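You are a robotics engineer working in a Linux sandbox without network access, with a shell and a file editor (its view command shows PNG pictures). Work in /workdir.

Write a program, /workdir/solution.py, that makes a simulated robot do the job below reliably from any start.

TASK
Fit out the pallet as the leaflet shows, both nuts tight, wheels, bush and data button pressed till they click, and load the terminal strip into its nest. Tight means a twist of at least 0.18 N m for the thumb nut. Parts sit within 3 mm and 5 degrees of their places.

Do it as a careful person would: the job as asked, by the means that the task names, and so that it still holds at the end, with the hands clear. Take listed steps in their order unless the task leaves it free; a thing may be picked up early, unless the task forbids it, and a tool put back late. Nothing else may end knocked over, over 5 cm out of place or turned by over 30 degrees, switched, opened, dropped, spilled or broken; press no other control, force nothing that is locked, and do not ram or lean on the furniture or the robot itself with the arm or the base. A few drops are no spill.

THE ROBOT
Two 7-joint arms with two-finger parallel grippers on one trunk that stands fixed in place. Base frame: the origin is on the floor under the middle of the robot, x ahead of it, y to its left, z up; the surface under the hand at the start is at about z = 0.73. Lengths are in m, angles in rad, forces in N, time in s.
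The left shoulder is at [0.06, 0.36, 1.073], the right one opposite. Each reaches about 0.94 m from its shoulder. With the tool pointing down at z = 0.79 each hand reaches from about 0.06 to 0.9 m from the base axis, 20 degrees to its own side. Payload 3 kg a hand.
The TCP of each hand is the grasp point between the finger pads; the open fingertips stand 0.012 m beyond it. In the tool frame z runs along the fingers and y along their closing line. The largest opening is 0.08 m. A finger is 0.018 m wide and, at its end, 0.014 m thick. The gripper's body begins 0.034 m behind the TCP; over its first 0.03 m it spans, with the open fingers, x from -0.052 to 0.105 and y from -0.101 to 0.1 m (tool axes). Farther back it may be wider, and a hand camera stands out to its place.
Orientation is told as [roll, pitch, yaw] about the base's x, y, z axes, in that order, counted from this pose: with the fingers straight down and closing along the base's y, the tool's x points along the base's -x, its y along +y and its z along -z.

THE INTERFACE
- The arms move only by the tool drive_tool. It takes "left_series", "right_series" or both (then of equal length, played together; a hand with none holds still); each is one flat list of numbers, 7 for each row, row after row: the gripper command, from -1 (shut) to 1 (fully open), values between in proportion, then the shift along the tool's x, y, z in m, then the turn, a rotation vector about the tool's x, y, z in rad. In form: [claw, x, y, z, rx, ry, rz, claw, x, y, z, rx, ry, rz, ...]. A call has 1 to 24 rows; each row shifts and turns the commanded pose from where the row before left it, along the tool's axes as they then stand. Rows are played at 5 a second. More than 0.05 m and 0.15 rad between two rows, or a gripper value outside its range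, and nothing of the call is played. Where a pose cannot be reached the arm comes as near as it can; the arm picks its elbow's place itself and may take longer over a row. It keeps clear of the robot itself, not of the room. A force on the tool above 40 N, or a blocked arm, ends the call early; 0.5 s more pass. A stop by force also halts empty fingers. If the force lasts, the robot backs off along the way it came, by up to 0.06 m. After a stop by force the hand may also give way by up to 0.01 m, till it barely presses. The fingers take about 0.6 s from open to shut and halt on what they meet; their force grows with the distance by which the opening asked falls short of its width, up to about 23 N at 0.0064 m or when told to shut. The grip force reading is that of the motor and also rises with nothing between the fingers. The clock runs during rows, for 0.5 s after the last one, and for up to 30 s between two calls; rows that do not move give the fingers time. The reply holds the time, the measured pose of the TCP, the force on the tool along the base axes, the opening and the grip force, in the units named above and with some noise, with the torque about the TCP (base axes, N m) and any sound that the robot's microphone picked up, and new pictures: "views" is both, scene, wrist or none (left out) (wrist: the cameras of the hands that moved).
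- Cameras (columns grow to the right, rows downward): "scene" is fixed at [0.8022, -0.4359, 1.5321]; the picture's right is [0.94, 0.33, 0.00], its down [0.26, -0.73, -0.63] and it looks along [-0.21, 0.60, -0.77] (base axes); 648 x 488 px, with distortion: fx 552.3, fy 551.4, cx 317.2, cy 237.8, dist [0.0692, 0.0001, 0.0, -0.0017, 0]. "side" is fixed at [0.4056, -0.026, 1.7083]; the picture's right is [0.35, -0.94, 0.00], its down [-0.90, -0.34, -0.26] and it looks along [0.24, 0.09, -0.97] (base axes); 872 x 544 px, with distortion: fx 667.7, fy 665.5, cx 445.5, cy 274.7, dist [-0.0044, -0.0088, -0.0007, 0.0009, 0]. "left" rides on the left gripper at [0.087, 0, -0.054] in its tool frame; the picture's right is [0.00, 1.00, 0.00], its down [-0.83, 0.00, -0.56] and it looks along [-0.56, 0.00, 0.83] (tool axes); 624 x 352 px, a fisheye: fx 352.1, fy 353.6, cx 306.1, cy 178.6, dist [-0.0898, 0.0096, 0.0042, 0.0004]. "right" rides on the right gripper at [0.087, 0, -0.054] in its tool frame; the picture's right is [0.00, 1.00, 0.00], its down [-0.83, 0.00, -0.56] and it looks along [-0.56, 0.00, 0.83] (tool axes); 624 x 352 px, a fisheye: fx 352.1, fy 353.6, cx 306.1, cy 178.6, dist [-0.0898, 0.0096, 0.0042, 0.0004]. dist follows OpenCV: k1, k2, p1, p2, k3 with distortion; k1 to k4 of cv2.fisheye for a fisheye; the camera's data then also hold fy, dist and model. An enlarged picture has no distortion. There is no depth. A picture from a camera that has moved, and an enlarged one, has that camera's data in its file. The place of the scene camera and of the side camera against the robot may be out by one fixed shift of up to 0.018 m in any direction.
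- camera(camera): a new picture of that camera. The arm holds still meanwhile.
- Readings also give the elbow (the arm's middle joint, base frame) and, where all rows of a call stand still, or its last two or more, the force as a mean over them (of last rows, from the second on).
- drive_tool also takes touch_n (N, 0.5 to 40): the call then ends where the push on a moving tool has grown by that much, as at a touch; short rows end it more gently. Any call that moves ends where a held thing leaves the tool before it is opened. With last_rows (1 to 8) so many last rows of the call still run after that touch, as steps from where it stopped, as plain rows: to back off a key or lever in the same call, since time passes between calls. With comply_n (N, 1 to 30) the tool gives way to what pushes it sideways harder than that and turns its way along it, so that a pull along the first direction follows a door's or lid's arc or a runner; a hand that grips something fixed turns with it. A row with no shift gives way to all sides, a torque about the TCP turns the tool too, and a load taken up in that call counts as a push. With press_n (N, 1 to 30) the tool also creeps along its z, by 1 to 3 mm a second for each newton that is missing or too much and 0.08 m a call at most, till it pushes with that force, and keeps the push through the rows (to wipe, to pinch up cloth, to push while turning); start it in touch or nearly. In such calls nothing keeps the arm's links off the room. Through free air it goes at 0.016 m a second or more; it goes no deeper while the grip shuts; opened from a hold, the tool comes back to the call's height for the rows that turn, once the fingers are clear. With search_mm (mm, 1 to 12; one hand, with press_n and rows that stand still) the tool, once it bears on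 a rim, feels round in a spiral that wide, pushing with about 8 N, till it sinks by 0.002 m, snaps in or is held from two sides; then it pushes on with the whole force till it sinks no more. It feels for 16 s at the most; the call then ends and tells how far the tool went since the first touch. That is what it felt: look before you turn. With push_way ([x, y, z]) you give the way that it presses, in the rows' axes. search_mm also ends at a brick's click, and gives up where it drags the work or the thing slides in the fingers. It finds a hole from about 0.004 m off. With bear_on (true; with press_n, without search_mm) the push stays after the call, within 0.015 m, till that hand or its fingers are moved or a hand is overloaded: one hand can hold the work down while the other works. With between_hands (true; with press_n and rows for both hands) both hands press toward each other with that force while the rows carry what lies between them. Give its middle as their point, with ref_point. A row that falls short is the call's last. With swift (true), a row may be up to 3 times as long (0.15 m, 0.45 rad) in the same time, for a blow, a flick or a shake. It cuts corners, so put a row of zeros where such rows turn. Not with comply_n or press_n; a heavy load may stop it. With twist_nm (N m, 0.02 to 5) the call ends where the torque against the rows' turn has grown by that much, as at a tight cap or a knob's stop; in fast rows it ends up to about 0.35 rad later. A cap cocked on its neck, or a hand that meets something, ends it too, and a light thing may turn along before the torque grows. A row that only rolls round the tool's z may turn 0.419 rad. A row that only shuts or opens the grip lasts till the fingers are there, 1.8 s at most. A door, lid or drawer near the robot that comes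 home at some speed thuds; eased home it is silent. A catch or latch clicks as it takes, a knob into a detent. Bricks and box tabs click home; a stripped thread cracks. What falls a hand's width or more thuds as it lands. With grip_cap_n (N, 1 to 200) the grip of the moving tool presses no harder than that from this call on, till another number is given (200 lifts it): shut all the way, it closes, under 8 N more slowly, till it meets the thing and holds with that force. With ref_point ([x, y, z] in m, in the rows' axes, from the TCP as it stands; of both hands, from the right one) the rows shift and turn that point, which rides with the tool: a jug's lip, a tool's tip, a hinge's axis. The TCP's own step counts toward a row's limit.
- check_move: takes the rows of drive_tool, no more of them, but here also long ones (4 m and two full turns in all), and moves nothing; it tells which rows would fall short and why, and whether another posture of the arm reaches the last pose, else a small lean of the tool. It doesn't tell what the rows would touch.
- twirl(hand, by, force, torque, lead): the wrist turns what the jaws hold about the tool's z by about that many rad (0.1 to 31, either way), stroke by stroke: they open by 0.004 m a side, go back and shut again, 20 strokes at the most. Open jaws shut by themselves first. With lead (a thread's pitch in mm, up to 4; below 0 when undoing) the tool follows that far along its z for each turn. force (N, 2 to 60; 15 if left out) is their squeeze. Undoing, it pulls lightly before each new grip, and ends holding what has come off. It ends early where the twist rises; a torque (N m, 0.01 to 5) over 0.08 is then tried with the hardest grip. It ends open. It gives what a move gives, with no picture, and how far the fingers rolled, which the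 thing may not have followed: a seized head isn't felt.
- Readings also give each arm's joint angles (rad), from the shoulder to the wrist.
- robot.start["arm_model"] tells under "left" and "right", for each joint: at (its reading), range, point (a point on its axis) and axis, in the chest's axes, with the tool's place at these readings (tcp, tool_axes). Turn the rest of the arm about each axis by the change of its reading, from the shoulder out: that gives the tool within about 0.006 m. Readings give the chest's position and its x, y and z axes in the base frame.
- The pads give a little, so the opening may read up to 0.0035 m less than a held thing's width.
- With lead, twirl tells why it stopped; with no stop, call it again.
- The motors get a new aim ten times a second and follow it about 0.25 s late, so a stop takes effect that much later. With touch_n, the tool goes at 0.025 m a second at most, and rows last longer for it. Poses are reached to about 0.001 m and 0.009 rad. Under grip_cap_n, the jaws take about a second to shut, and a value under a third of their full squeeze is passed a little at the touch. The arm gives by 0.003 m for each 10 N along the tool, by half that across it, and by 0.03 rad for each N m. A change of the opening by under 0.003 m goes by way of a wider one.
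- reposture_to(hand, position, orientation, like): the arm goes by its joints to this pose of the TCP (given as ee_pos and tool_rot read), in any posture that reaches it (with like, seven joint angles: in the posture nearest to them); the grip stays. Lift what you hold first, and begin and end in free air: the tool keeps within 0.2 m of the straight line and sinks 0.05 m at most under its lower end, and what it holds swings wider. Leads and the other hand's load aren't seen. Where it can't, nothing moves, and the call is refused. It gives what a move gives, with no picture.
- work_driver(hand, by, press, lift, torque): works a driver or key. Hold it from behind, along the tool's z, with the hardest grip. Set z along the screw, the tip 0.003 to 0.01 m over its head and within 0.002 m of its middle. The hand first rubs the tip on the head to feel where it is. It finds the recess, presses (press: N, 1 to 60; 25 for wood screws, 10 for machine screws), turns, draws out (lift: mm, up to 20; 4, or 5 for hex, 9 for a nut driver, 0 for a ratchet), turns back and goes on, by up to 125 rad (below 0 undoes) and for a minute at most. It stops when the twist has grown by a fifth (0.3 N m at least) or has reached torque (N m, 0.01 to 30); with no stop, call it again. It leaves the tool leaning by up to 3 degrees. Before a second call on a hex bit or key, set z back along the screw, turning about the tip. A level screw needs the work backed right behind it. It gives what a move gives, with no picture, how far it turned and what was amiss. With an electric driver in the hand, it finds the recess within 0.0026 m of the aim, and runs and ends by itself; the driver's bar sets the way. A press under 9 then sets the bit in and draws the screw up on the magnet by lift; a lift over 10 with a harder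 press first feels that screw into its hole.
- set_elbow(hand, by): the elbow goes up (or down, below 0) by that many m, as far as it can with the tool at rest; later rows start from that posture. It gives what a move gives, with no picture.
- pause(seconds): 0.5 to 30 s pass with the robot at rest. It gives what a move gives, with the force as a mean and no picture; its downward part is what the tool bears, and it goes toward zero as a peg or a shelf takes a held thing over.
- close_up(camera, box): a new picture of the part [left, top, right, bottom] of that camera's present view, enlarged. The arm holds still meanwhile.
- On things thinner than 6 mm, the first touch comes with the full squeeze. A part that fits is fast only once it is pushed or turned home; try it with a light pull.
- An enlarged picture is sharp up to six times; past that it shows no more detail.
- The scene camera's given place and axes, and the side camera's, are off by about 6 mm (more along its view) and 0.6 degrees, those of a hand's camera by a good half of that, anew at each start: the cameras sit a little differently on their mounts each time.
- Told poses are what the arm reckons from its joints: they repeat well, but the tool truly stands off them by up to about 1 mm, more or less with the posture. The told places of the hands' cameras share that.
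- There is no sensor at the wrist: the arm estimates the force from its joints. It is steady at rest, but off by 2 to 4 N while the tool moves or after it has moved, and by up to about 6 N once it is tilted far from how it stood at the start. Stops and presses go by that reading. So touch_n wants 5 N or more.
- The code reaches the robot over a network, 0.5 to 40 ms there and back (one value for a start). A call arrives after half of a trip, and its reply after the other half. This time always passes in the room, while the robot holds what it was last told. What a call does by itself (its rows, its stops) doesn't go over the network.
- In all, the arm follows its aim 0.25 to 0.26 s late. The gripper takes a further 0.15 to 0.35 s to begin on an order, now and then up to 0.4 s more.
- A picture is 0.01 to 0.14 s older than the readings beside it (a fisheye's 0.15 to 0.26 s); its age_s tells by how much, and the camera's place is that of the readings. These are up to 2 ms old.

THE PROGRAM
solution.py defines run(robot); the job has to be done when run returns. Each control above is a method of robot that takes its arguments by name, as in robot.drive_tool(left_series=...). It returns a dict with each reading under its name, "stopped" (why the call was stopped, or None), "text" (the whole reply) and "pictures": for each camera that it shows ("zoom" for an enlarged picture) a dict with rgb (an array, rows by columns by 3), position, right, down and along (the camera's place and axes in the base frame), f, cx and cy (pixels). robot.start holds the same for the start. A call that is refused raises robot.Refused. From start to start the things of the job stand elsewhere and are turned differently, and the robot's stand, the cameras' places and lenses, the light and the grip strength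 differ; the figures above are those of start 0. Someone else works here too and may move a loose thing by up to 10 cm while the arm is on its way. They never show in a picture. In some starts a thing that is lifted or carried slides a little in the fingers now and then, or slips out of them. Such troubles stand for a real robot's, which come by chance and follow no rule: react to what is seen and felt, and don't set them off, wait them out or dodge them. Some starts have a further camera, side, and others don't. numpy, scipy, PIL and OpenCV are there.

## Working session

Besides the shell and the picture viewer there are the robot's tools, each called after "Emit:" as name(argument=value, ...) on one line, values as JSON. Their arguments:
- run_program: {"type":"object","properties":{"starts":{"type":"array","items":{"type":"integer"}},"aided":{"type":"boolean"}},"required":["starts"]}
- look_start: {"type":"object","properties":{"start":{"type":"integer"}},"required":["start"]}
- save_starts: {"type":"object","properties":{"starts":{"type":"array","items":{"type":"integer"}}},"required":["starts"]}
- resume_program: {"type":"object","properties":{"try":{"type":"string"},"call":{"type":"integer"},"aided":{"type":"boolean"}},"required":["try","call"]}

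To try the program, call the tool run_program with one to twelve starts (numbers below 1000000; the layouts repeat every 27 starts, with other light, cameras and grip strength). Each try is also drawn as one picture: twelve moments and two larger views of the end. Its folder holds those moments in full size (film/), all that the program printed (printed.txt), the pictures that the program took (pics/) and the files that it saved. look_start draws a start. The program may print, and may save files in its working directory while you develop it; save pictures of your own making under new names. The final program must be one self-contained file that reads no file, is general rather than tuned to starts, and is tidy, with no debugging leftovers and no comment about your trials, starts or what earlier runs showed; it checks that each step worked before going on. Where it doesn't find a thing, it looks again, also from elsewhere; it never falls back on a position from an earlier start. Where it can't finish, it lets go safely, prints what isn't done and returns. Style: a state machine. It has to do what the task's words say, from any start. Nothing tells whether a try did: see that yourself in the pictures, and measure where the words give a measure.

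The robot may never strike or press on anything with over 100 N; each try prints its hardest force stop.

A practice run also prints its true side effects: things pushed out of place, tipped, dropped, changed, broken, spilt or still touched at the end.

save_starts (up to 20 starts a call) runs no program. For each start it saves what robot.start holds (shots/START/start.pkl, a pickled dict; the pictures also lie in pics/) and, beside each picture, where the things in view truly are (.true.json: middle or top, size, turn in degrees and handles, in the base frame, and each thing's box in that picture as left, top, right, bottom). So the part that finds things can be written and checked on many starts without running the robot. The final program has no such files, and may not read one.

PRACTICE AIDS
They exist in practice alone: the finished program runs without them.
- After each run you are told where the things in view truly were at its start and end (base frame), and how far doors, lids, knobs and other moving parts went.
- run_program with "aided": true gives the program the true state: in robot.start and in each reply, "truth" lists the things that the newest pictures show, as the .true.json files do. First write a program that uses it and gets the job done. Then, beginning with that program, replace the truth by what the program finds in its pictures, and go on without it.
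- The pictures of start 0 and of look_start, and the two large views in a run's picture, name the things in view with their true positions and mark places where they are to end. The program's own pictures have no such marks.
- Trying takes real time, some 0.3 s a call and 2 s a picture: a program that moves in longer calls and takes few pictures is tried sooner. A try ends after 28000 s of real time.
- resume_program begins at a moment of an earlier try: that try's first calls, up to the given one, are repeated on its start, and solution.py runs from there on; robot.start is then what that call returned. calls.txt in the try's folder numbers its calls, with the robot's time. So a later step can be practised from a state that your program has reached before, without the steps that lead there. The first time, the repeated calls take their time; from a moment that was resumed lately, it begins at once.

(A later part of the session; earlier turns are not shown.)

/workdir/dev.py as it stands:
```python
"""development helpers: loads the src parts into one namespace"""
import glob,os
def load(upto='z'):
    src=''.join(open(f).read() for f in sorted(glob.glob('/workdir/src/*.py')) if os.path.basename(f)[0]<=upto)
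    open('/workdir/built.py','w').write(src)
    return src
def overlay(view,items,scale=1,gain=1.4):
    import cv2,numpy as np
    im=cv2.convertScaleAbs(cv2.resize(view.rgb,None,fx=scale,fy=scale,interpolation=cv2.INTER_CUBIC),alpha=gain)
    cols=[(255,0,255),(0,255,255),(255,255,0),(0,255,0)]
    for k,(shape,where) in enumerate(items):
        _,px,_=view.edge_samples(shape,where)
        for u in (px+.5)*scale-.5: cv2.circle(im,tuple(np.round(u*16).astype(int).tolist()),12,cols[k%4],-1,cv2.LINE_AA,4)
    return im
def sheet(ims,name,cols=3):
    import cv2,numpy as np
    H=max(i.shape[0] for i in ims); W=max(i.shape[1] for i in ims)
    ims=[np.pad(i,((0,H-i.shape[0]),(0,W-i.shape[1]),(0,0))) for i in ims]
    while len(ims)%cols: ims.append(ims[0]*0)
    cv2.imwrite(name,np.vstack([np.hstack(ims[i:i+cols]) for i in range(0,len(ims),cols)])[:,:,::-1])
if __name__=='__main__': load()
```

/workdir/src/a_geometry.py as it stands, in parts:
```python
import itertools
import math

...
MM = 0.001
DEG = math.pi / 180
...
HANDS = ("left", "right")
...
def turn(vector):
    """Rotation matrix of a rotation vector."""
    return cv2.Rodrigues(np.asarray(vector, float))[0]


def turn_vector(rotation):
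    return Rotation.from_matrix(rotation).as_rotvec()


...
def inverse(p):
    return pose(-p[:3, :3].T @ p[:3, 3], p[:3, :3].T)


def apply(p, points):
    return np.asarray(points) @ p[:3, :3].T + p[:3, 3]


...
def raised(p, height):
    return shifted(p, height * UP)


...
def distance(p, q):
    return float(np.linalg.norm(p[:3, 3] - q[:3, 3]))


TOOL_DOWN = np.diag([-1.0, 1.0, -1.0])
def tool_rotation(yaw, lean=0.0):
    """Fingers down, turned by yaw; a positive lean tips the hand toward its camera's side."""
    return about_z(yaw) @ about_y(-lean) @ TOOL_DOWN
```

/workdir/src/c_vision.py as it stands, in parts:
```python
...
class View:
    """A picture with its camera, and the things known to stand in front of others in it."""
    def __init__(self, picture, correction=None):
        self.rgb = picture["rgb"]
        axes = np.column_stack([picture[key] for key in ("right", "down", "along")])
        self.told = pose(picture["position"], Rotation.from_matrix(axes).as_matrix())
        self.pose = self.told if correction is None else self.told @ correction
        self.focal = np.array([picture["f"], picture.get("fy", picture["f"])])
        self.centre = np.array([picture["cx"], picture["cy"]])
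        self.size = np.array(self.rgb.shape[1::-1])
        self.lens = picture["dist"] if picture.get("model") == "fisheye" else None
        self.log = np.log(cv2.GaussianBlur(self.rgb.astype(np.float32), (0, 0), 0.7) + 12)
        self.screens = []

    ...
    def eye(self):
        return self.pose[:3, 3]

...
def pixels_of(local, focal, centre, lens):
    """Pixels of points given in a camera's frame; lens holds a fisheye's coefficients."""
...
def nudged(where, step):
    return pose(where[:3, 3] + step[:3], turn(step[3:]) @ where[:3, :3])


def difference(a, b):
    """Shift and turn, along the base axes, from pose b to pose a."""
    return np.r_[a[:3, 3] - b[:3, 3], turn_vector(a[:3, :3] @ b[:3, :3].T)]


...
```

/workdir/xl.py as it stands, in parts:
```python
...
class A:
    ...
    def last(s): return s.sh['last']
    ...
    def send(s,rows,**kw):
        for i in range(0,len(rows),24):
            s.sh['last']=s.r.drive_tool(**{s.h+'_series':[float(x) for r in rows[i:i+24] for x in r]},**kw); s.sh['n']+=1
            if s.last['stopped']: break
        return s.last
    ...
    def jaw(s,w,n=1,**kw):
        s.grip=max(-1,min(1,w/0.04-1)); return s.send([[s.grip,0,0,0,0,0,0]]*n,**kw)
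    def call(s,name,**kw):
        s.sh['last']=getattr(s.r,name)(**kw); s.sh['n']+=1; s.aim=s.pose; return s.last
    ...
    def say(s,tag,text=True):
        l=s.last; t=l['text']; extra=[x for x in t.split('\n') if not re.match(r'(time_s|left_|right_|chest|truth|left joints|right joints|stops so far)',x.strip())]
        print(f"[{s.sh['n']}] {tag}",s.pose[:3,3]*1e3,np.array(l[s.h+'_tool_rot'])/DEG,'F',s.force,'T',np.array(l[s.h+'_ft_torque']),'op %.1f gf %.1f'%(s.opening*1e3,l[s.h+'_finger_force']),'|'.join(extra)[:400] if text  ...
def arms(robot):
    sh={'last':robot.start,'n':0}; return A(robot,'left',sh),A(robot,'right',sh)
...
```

Emit:
resume_program(try="runs/013_start0", call=45, aided=true)

```text
start 0: the program ran to its end; ended at 167 s after 52 calls; force stops 0; side effects: pl nut1 is still touched; picture: runs/018_start0/film.png
truly, at the start (base frame, m): steel dowel middle [0.63, 0.145, 0.758], turned -90.0 degrees; steel dowel middle [0.695, 0.145, 0.758], turned -90.0 degrees; nest block middle [0.78, 0.215, 0.748], turned -90.0 degrees; sensor flag middle [0.7, -0.13, 0.757], turned -90.0 degrees; terminal strip middle [0.77, -0.144, 0.748], turned -17.0 degrees; corner wheel middle [0.867, 0.344, 0.736], turned 55.0 degrees; corner wheel middle [0.694, 0.405, 0.736], turned -44.0 degrees; corner wheel middle [0.607, 0.403, 0.736], turned 102.0 degrees; corner wheel middle [0.562, 0.181, 0.742], turned 148.0 degrees; thumb nut middle [0.659, -0.153, 0.747], turned 78.0 degrees; thumb nut middle [0.554, -0.008, 0.738], turned 100.0 degrees; index bush middle [0.622, -0.051, 0.75], turned 171.0 degrees; data button middle [0.604, -0.204, 0.75], turned 3.0 degrees; blue hose plug middle [0.682, -0.424, 0.747], turned -112.0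 degrees; red hose plug middle [0.727, -0.424, 0.747], turned -112.0 degrees; pallet kit board middle [0.7, 0.01, 0.741], turned -90.0 degrees
truly, at the end (base frame, m): steel dowel middle [0.76, -0.02, 0.766], turned -90.0 degrees; steel dowel middle [0.761, 0.04, 0.766], turned -80.0 degrees; nest block middle [0.742, 0.009, 0.766], turned -91.0 degrees; sensor flag middle [0.701, -0.13, 0.757], turned -90.0 degrees; terminal strip middle [0.771, -0.144, 0.748], turned -17.0 degrees; corner wheel middle [0.867, 0.344, 0.736], turned 55.0 degrees; corner wheel middle [0.694, 0.405, 0.736], turned -44.0 degrees; corner wheel middle [0.688, 0.079, 0.766], turned 15.0 degrees; corner wheel middle [0.563, 0.181, 0.742], turned 149.0 degrees; thumb nut middle [0.66, -0.153, 0.747], turned 77.0 degrees; thumb nut middle [0.742, 0.072, 0.781], turned 93.0 degrees; index bush middle [0.623, -0.051, 0.75], turned 171.0 degrees; data button middle [0.605, -0.204, 0.75], turned 3.0 degrees; pallet plate middle [0.742, 0.01, 0.763], turned -90.0 degrees; pallet kit board middle [0.701, 0.01, 0.741], turned -90.0 degrees; pallet leaflet middle [0.934, 0.01, 0.863], turned -90.0 degrees
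3.5  1.2  2.3] T [ 0.05 -0.34  0.14] op 25.0 gf 23.6 
[36] more [742.3  71.5 789.4] [  0.    0.  -49.1] F [ 0.5 -0.2  0.9] T [ 0.09 -0.18  0.16] op 25.1 gf 22.9 
[37] more [742.3  71.5 789.4] [  0.     0.   -51.39] F [-1.6  0.3  2.3] T [ 0.13 -0.31  0.12] op 25.2 gf 23.4 
[38] more [742.4  71.5 789.4] [  0.     0.   -53.69] F [-3.1  0.8  2.7] T [ 0.06 -0.28 -0.05] op 25.2 gf 23.1 
   T thumb nut [0.66, -0.153, 0.747] 77.0 0 [0.74, 0.755] [0.026, 0.026, 0.015] {}
   T thumb nut [0.742, 0.072, 0.781] 94.0 0 [0.774, 0.789] [0.026, 0.026, 0.015] {}
   T pallet plate [0.742, 0.01, 0.763] -90.0 0 [0.74, 0.787] [0.162, 0.132, 0.047] {}
[40] more [742.4  71.5 789.5] [  0.     0.   -55.98] F [-1.3  0.1  1.7] T [ 0.01 -0.1   0.02] op 25.2 gf 23.2 
[41] more [742.4  71.5 789.5] [  0.     0.   -58.44] F [0.5 0.4 1.8] T [-0.08 -0.26  0.12] op 25.2 gf 22.6 
[42] more [742.4  71.4 789.5] [  0.     0.   -60.91] F [-0.9  0.7  1.6] T [ 0.   -0.27  0.03] op 25.2 gf 22.7 
[43] more [742.4  71.4 789.5] [  0.     0.   -63.03] F [-1.6  0.9  0.9] T [-0.03 -0.37 -0.06] op 25.1 gf 23.0 
   T thumb nut [0.66, -0.153, 0.747] 77.0 0 [0.74, 0.755] [0.026, 0.026, 0.015] {}
   T thumb nut [0.742, 0.072, 0.781] 94.0 0 [0.774, 0.789] [0.026, 0.026, 0.015] {}
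   T pallet plate [0.742, 0.01, 0.763] -90.0 0 [0.74, 0.787] [0.162, 0.132, 0.047] {}
[45] more [742.4  71.4 789.5] [  0.     0.   -69.79] F [-2.1  0.2  1.7] T [ 0.08 -0.37  0.04] op 24.7 gf 22.7 
[46] more [742.4  71.4 789.5] [  0.    0.  -76.6] F [-3.1  0.2  1.4] T [ 0.01 -0.39  0.12] op 25.0 gf 23.0 
[47] more [742.5  71.4 789.6] [  0.     0.   -83.71] F [-0.4 -1.2  0.3] T [ 0.08 -0.35  0.19] op 25.2 gf 23.0 
[48] more [742.5  71.3 789.6] [  0.     0.11 -90.58] F [-2.4  0.9  3. ] T [ 0.11 -0.25 -0.12] op 25.2 gf 23.5 
   T thumb nut [0.66, -0.153, 0.747] 77.0 0 [0.74, 0.755] [0.026, 0.026, 0.015] {}
   T thumb nut [0.742, 0.072, 0.781] 93.0 0 [0.774, 0.789] [0.026, 0.026, 0.015] {}
   T pallet plate [0.742, 0.01, 0.763] -90.0 0 [0.74, 0.787] [0.162, 0.132, 0.047] {}
[50] more [742.5  71.6 789.6] [  0.     0.11 -97.63] F [ 0.  -1.1  1.9] T [ 0.11 -0.3  -0.09] op 24.8 gf 23.0 
[51] more [742.6  71.8 789.7] [   0.      0.17 -103.99] F [0.  0.3 1.9] T [ 0.01 -0.31  0.19] op 24.7 gf 23.3 
   T thumb nut [0.66, -0.153, 0.747] 77.0 0 [0.74, 0.755] [0.026, 0.026, 0.015] {}
   T thumb nut [0.742, 0.072, 0.781] 93.0 0 [0.774, 0.789] [0.026, 0.026, 0.015] {}
   T pallet plate [0.742, 0.01, 0.763] -90.0 0 [0.74, 0.787] [0.162, 0.132, 0.047] {}
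```

```bash
cd /workdir; d=$(ls -d runs/* | tail -1); sed 's/the commanded pose now lies.*//' $d/printed.txt | grep -v '0.659, -0.153\|0.66, -0.153' | head -24
```

```text
[3] shut [554.1  -7.6 748.5] [ 0.   -0.11 -0.11] F [-1.   0.   1.4] T [ 0.06 -0.09  0.1 ] op 24.8 gf 23.7 
[6] nut on [742.7  71.5 799. ] [-0.11  0.   19.82] F [-1.   0.1  1.9] T [ 0.02 -0.3  -0.03] op 24.7 gf 23.5 stopped in row 6 (left hand): the force on the tool changed by as much as was asked; 
   T thumb nut [0.742, 0.072, 0.787] 123.0 0 [0.78, 0.795] [0.026, 0.026, 0.015] {}
[8] turned 2.2 [742.5  71.5 798.6] [  -0.11    0.   -159.28] F [-1.7  0.3  1.2] T [ 0.01 -0.17  0.05] op 24.7 gf 22.6 
[10] turned 8.0 [742.4  71.5 797.8] [  -0.23    0.11 -160.31] F [-2.   0.8  4.1] T [ 0.06 -0.09  0.04] op 24.7 gf 22.9 
[12] turned 13.5 [742.5  71.4 797.1] [  -0.17    0.23 -160.08] F [-0.3  1.3  3.8] T [-0.04  0.03  0.06] op 24.7 gf 22.8 
[14] turned 19.0 [742.7  71.5 796.6] [  -0.11    0.23 -160.31] F [2.5 1.  1.6] T [-0.02 -0.16 -0.01] op 24.7 gf 23.1 
[16] turned 24.7 [742.4  71.2 795.8] [  -0.23    0.11 -160.2 ] F [-2.3  1.5  4.4] T [ 0.01 -0.2   0.05] op 24.7 gf 22.6 
[18] turned 30.2 [742.4  71.2 794.9] [  -0.17    0.23 -160.2 ] F [-1.1  2.2  4.4] T [-0.01 -0.13 -0.09] op 24.7 gf 22.7 
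[20] turned 35.7 [742.2  71.2 794.1] [  -0.11    0.11 -160.2 ] F [-1.9  0.6  3.6] T [ 0.05 -0.28  0.04] op 24.7 gf 22.6 
[22] turned 41.1 [742.5  71.4 793. ] [  -0.17    0.23 -160.2 ] F [-0.8  2.1  1.9] T [-0.15 -0.19 -0.11] op 24.7 gf 23.2 
[24] turned 46.6 [742.9  71.6 792.5] [  -0.29    0.23 -160.31] F [-1.3  0.7  4.5] T [ 0.02 -0.16  0.06] op 24.7 gf 23.2 
[26] turned 52.1 [742.4  71.5 791.7] [  -0.23    0.11 -160.2 ] F [-2.   1.   3.9] T [ 0.17 -0.13  0.04] op 24.7 gf 23.1 
[28] turned 57.6 [741.8  71.2 791.3] [  -0.11   -0.11 -160.6 ] F [-3.2  0.4  4.8] T [-0.05 -0.05  0.08] op 24.7 gf 23.3 
[30] turned 63.0 [742.6  71.6 789.6] [  -0.11    0.29 -160.43] F [-0.7  2.2  0.6] T [-0.06 -0.22 -0.03] op 24.7 gf 23.3 
[32] turned 67.9 [742.3  71.5 789.3] [  0.11   0.11 -44.81] F [-3.5  1.1  1.3] T [-0.18 -0.32  0.01] op 25.0 gf 22.4 stopped in row 5 (left hand): the torque grew by the amount asked; the commanded pose is now the measured one
[33] still [742.3  71.5 789.3] [  0.11   0.11 -44.69] F [-3.5  1.2  1.3] T [-0.06 -0.4   0.19] op 24.8 gf 23.2 
   T thumb nut [0.742, 0.072, 0.781] 94.0 0 [0.774, 0.789] [0.026, 0.026, 0.015] {}
   T pallet plate [0.742, 0.01, 0.763] -90.0 0 [0.74, 0.787] [0.162, 0.132, 0.047] {}
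[35] more [742.3  71.5 789.4] [  0.     0.11 -46.93] F [-3.5  1.2  2.3] T [ 0.05 -0.34  0.14] op 25.0 gf 23.6 
[36] more [742.3  71.5 789.4] [  0.    0.  -49.1] F [ 0.5 -0.2  0.9] T [ 0.09 -0.18  0.16] op 25.1 gf 22.9 
[37] more [742.3  71.5 789.4] [  0.     0.   -51.39] F [-1.6  0.3  2.3] T [ 0.13 -0.31  0.12] op 25.2 gf 23.4 
[38] more [742.4  71.5 789.4] [  0.     0.   -53.69] F [-3.1  0.8  2.7] T [ 0.06 -0.28 -0.05] op 25.2 gf 23.1 
   T thumb nut [0.742, 0.072, 0.781] 94.0 0 [0.774, 0.789] [0.026, 0.026, 0.015] {}
```

```bash
cd /workdir; cat > solution.py <<'EOF'
import sys; sys.path.insert(0,'/workdir')
from xl import *
def run(robot):
    L,R=arms(robot); L.grip=-1
    def nut():
        L.send([[L.grip,0,0,0,0,0,0]],views='wrist'); print('      nut',[(t['yaw'],t['centre']) for t in L.last['truth'] if 'nut' in t['name'] and t['centre'][2]>0.77])
    def short(tag): print(tag,'yaw %.1f'%(L.last['left_tool_rot'][2]/DEG),'Tz',L.last['left_ft_torque'][2],L.last['stopped'] and L.last['stopped'][:40],L.last.get('heard'))
    nut()
    for tw,step in ((0.25,0.03),(0.3,0.03),(0.35,0.03),(0.45,0.03),(0.45,0.1),(0.6,0.1)):
        L.send([[-1,0,0,0,0,0,step]]*int(0.4/step),twist_nm=tw); short('tw %.2f %.2f'%(tw,step)); nut()
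    L.jaw(0.031); L.send([[L.grip,0,0,0,0,0,-0.3]]*6); L.jaw(0)
    L.call('twirl',hand='left',by=1.5,lead=1.0,force=25,torque=0.35); L.say('twirl'); L.grip=L.opening/0.04-1; nut(); L.jaw(0)
    for tw in (0.1,0.14,0.18,0.22,0.26,0.3,0.35):
        r=L.send([[-1,0,0,0,0,0,-0.02]]*8,twist_nm=tw); short('back %.2f'%tw); nut()
        if not r['stopped']: break
    for i in range(12):
        L.send([[-1,0,0,0,0,0,0.02]]); short('fwd')
    nut()
EOF
```

```text
(no output)
```

Emit:
resume_program(try="runs/018_start0", call=78, aided=true)

```text
start 0: the program ran to its end; ended at 201 s after 40 calls; force stops 0; side effects: pl nut1 is still touched; picture: runs/019_start0/film.png
truly, at the start (base frame, m): steel dowel middle [0.63, 0.145, 0.758], turned -90.0 degrees; steel dowel middle [0.695, 0.145, 0.758], turned -90.0 degrees; nest block middle [0.78, 0.215, 0.748], turned -90.0 degrees; sensor flag middle [0.7, -0.13, 0.757], turned -90.0 degrees; terminal strip middle [0.77, -0.144, 0.748], turned -17.0 degrees; corner wheel middle [0.867, 0.344, 0.736], turned 55.0 degrees; corner wheel middle [0.694, 0.405, 0.736], turned -44.0 degrees; corner wheel middle [0.607, 0.403, 0.736], turned 102.0 degrees; corner wheel middle [0.562, 0.181, 0.742], turned 148.0 degrees; thumb nut middle [0.659, -0.153, 0.747], turned 78.0 degrees; thumb nut middle [0.554, -0.008, 0.738], turned 100.0 degrees; index bush middle [0.622, -0.051, 0.75], turned 171.0 degrees; data button middle [0.604, -0.204, 0.75], turned 3.0 degrees; blue hose plug middle [0.682, -0.424, 0.747], turned -112.0 degrees; red hose plug middle [0.727, -0.424, 0.747], turned -112.0 degrees; pallet kit board middle [0.7, 0.01, 0.741], turned -90.0 degrees
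truly, at the end (base frame, m): steel dowel middle [0.76, -0.02, 0.766], turned -90.0 degrees; steel dowel middle [0.76, 0.04, 0.766], turned -80.0 degrees; nest block middle [0.742, 0.009, 0.766], turned -91.0 degrees; sensor flag middle [0.701, -0.13, 0.757], turned -90.0 degrees; terminal strip middle [0.771, -0.144, 0.748], turned -17.0 degrees; corner wheel middle [0.867, 0.344, 0.736], turned 55.0 degrees; corner wheel middle [0.694, 0.405, 0.736], turned -44.0 degrees; corner wheel middle [0.688, 0.079, 0.766], turned 15.0 degrees; corner wheel middle [0.563, 0.181, 0.742], turned 149.0 degrees; thumb nut middle [0.66, -0.153, 0.747], turned 77.0 degrees; thumb nut middle [0.742, 0.072, 0.781], turned 90.0 degrees; index bush middle [0.623, -0.051, 0.75], turned 171.0 degrees; data button middle [0.605, -0.204, 0.75], turned 3.0 degrees; pallet plate middle [0.742, 0.01, 0.763], turned -90.0 degrees; pallet kit board middle [0.702, 0.01, 0.741], turned -90.0 degrees; pallet leaflet middle [0.934, 0.01, 0.863], turned -90.0 degrees
      nut [(94.0, [0.742, 0.072, 0.781])]
tw 0.25 0.03 yaw -67.1 Tz 0.03 None None
      nut [(94.0, [0.742, 0.072, 0.781])]
tw 0.30 0.03 yaw -75.1 Tz -0.02 stopped in row 6 (left hand): the torque None
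      nut [(94.0, [0.742, 0.072, 0.781])]
tw 0.35 0.03 yaw -97.5 Tz 0.05 None None
      nut [(93.0, [0.742, 0.072, 0.781])]
tw 0.45 0.03 yaw -119.4 Tz 0.08 None None
      nut [(92.0, [0.742, 0.072, 0.781])]
tw 0.45 0.10 yaw -142.5 Tz 0.23 None None
      nut [(92.0, [0.742, 0.072, 0.781])]
tw 0.60 0.10 yaw -165.3 Tz 0.13 None None
      nut [(92.0, [0.742, 0.072, 0.781])]
[17] twirl [742.1  71.2 789.6] [  -0.11    0.   -148.28] F [-0.6  0.9  1.4] T [ 0.09 -0.11 -0.04] op 39.3 gf 0.0 fingers rolled: 1.501|strokes: 2
      nut [(91.0, [0.742, 0.072, 0.781])]
back 0.10 yaw -147.9 Tz 0.16 stopped in row 2 (left hand): the torque None
      nut [(91.0, [0.742, 0.072, 0.781])]
back 0.14 yaw -145.9 Tz 0.14 stopped in row 3 (left hand): the torque None
      nut [(91.0, [0.742, 0.072, 0.781])]
back 0.18 yaw -144.0 Tz 0.2 stopped in row 3 (left hand): the torque None
      nut [(91.0, [0.742, 0.072, 0.781])]
back 0.22 yaw -135.4 Tz -0.04 None None
      nut [(92.0, [0.742, 0.072, 0.781])]
fwd yaw -135.9 Tz 0.07 None None
fwd yaw -137.0 Tz 0.19 None None
fwd yaw -138.2 Tz 0.23 None None
fwd yaw -139.4 Tz 0.32 None None
fwd yaw -140.5 Tz 0.2 None None
fwd yaw -141.6 Tz 0.28 None None
fwd yaw -142.9 Tz 0.15 None None
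fwd yaw -144.2 Tz 0.22 None None
fwd yaw -145.0 Tz 0.2 None None
fwd yaw -146.3 Tz 0.17 None None
fwd yaw -147.8 Tz 0.13 None None
fwd yaw -148.6 Tz 0.16 None None
      nut [(90.0, [0.742, 0.072, 0.781])]
```

```bash
cd /workdir; d=$(ls -d runs/* | tail -1); head -c 600 $d/printed.txt
```

```text
      nut [(94.0, [0.742, 0.072, 0.781])]
tw 0.25 0.03 yaw -67.1 Tz 0.03 None None
      nut [(94.0, [0.742, 0.072, 0.781])]
tw 0.30 0.03 yaw -75.1 Tz -0.02 stopped in row 6 (left hand): the torque None
      nut [(94.0, [0.742, 0.072, 0.781])]
tw 0.35 0.03 yaw -97.5 Tz 0.05 None None
      nut [(93.0, [0.742, 0.072, 0.781])]
tw 0.45 0.03 yaw -119.4 Tz 0.08 None None
      nut [(92.0, [0.742, 0.072, 0.781])]
tw 0.45 0.10 yaw -142.5 Tz 0.23 None None
      nut [(92.0, [0.742, 0.072, 0.781])]
tw 0.60 0.10 yaw -165.3 Tz 0.13 None None
      nut [(92.0, [0.742, 0.072, 0.781])]
[17] twirl [742.1  7
```

```bash
cd /workdir; cat > src/d_arm.py <<'EOF'


# ---------------------------------------------------------------- the arms

class Mishap(Exception):
    """A step did not work out; the state machine takes stock and goes on from there."""


FINGER_TIP = 12.5 * MM
WRIST_BEHIND, WRIST_ASIDE = 0.207, 0.088
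UPPER_ARM, FOREARM = 0.327, 0.393
LONGEST_SHIFT, LONGEST_TURN, LONGEST_ROLL, MOST_ROWS = 0.045, 0.14, 0.4, 24


class Arm:
    """One arm: where it stands, where it was told to go, and its camera."""

    def __init__(self, robot, hand, readings):
        self.robot, self.hand, self.readings = robot, hand, readings
        self.side = 1 if hand == "left" else -1
        model = robot.start["arm_model"][hand]
        self.shoulder = np.array(robot.start["chest position"]) + model["point"][0]
        self.roll_range = model["range"][6]
        self.rest_joints = list(readings[hand + "_joint angles"])
        self.aim = self.pose
        self.claw = 1.0
        self.camera = View(robot.start["pictures"][hand])
        self.mount = inverse(self.pose) @ self.camera.told
        self.correction = np.eye(4)

    @property
    def pose(self):
        rotation = Rotation.from_euler("xyz", self.readings[self.hand + "_tool_rot"]).as_matrix()
        return pose(self.readings[self.hand + "_ee_pos"], rotation @ TOOL_DOWN)

    @property
    def opening(self):
        return self.readings[self.hand + "_opening"]

    @property
    def twist(self):
        return self.readings[self.hand + "_ft_torque"][2]

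    def note(self, reply):
        """Keeps the readings of a reply, and the sounds heard so far."""
        self.readings.update({key: value for key, value in reply.items() if key.startswith(HANDS)})
        self.readings["sounds"] += re.findall(r"heard: (.*)", reply["text"])
        return reply

    def set_opening(self, width):
        self.claw = float(np.clip(width / 0.04 - 1, -1, 1))

    def still(self, count):
        return [[self.claw] + [0.0] * 6] * count

    def rows_to(self, goal, step=LONGEST_SHIFT, turn_step=LONGEST_TURN):
        """Rows that take the commanded pose straight to the goal."""
        start, rows = self.aim, []
        change = difference(goal, start)
        count = max(1, math.ceil(np.linalg.norm(change[:3]) / step), math.ceil(np.linalg.norm(change[3:]) / turn_step))
        for index in range(1, count + 1):
            local = inverse(self.aim) @ nudged(start, change * index / count)
            row = np.r_[local[:3, 3], turn_vector(local[:3, :3])].round(4)
            self.aim = self.aim @ pose(row[:3], turn(row[3:]))
            rows.append([self.claw, *row.tolist()])
        return rows

    def play(self, rows, **options):
        """Plays rows. Returns why they were stopped, or None."""
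        for first in range(0, len(rows), MOST_ROWS):
            series = [number for row in rows[first:first + MOST_ROWS] for number in row]
            reply = self.note(self.robot.drive_tool(**{self.hand + "_series": series}, **options))
            if "out of reach" in reply["text"] or reply["stopped"]:
                self.aim = self.pose
                return reply["stopped"] or "out of reach"
        return None

    def move(self, *goals, step=LONGEST_SHIFT, settle=0):
        """Moves through free air."""
        stop = self.play([row for goal in goals for row in self.rows_to(goal, step)] + self.still(settle))
        if stop:
            raise Mishap(f"the {self.hand} arm was stopped: {stop}")
        if settle:
            error = difference(self.pose, self.aim)
            self.aim = nudged(self.aim, error * (1 if np.linalg.norm(error[:3]) > 1.5 * MM else 0.3))

    def looking_at(self, point, reach, rotation):
        """The tool's pose, turned so, that has the point in the middle of the picture at that distance."""
        return pose(point - rotation @ apply(self.mount, [0, 0, reach]), rotation)

    def overview(self):
        return View(self.robot.camera(camera=self.hand)["pictures"][self.hand], self.correction)

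    def close_up(self, point, radius):
        """An enlarged picture of a ball round the point."""
        camera = self.camera
        local = apply(inverse(self.pose @ self.mount), [point])
        half = np.clip(radius / np.linalg.norm(local) * camera.focal[0], 52, camera.size[1] / 2)
        middle = np.clip(pixels_of(local, camera.focal, camera.centre, camera.lens)[0], half, camera.size - half)
        box = np.r_[middle - half, middle + half].round().astype(int).tolist()
        return View(self.robot.close_up(camera=self.hand, box=box)["pictures"]["zoom"], self.correction)
EOF
sed -i 's/^import math$/import math\nimport re/' src/a_geometry.py
python - <<'EOF'
s=open('/workdir/src/c_vision.py').read()
s=s.replace('''        self.rgb = picture["rgb"]\n''','''        self.picture = picture\n        self.rgb = picture["rgb"]\n''')
open('/workdir/src/c_vision.py','w').write(s)
EOF
cat > solution.py <<'EOF'
import sys,pickle; sys.path.insert(0,'/workdir')
import dev; exec(dev.load('d'))
def run(robot):
    rd=dict(robot.start,sounds=[]); A={h:Arm(robot,h,rd) for h in HANDS}; out=[]
    f=[t for t in robot.start['truth'] if 'flag' in t['name']][0]['centre']; c,y0=f[0],f[1]+0.14
    P=np.array([c+0.04,y0,0.757]); T=list(robot.start['truth'])
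    def keep(a,v,tag,P=None):
        p=dict(v.picture); p['rgb']=cv2.imencode('.png',p['rgb'],[cv2.IMWRITE_PNG_COMPRESSION,1])[1]; out.append(dict(h=a.hand,pic=p,tag=tag,P=P,tool=a.pose,op=a.opening))
    park=lambda a:pose([0.42,0.5*a.side,1.03],tool_rotation(0))
    A['right'].move(park(A['right']))
    for a,ys in ((A['left'],(0.42,0.16)),(A['right'],(-0.3,-0.06))):
        R=tool_rotation(0,-12*DEG)
        for k,y in enumerate(ys):
            a.move(pose(np.array([0.56,y,1.09])-R@a.mount[:3,3],R),settle=4)
            keep(a,a.overview(),'survey')
            lo,hi={0.42:(0.29,1),0.16:(0.05,0.29),-0.06:(-0.18,0.05),-0.3:(-1,-0.18)}[y]
            for t in T:
                if lo<=t['centre'][1]<hi and not any(w in t['name'] for w in('hose','board','pallet')):
                    keep(a,a.close_up(np.array(t['centre']),max(t['size'])/2+0.02),t['name'],t)
        for yaw,lean in ((0,0),(0.7,0),(-0.4,0.3),(-1.2,0)):
            a.move(a.looking_at(P,0.21,tool_rotation(yaw*a.side,lean)),settle=4); keep(a,a.close_up(P,0.1),'pallet',P)
        a.move(raised(a.aim,0.06),park(a))
    pickle.dump(dict(views=out,truth=T,c=c,y0=y0),open('survey.pkl','wb'))
EOF
df -h /workdir | tail -1
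```

```text
/dev/vda        252G  1.9G   80G   3% /
```

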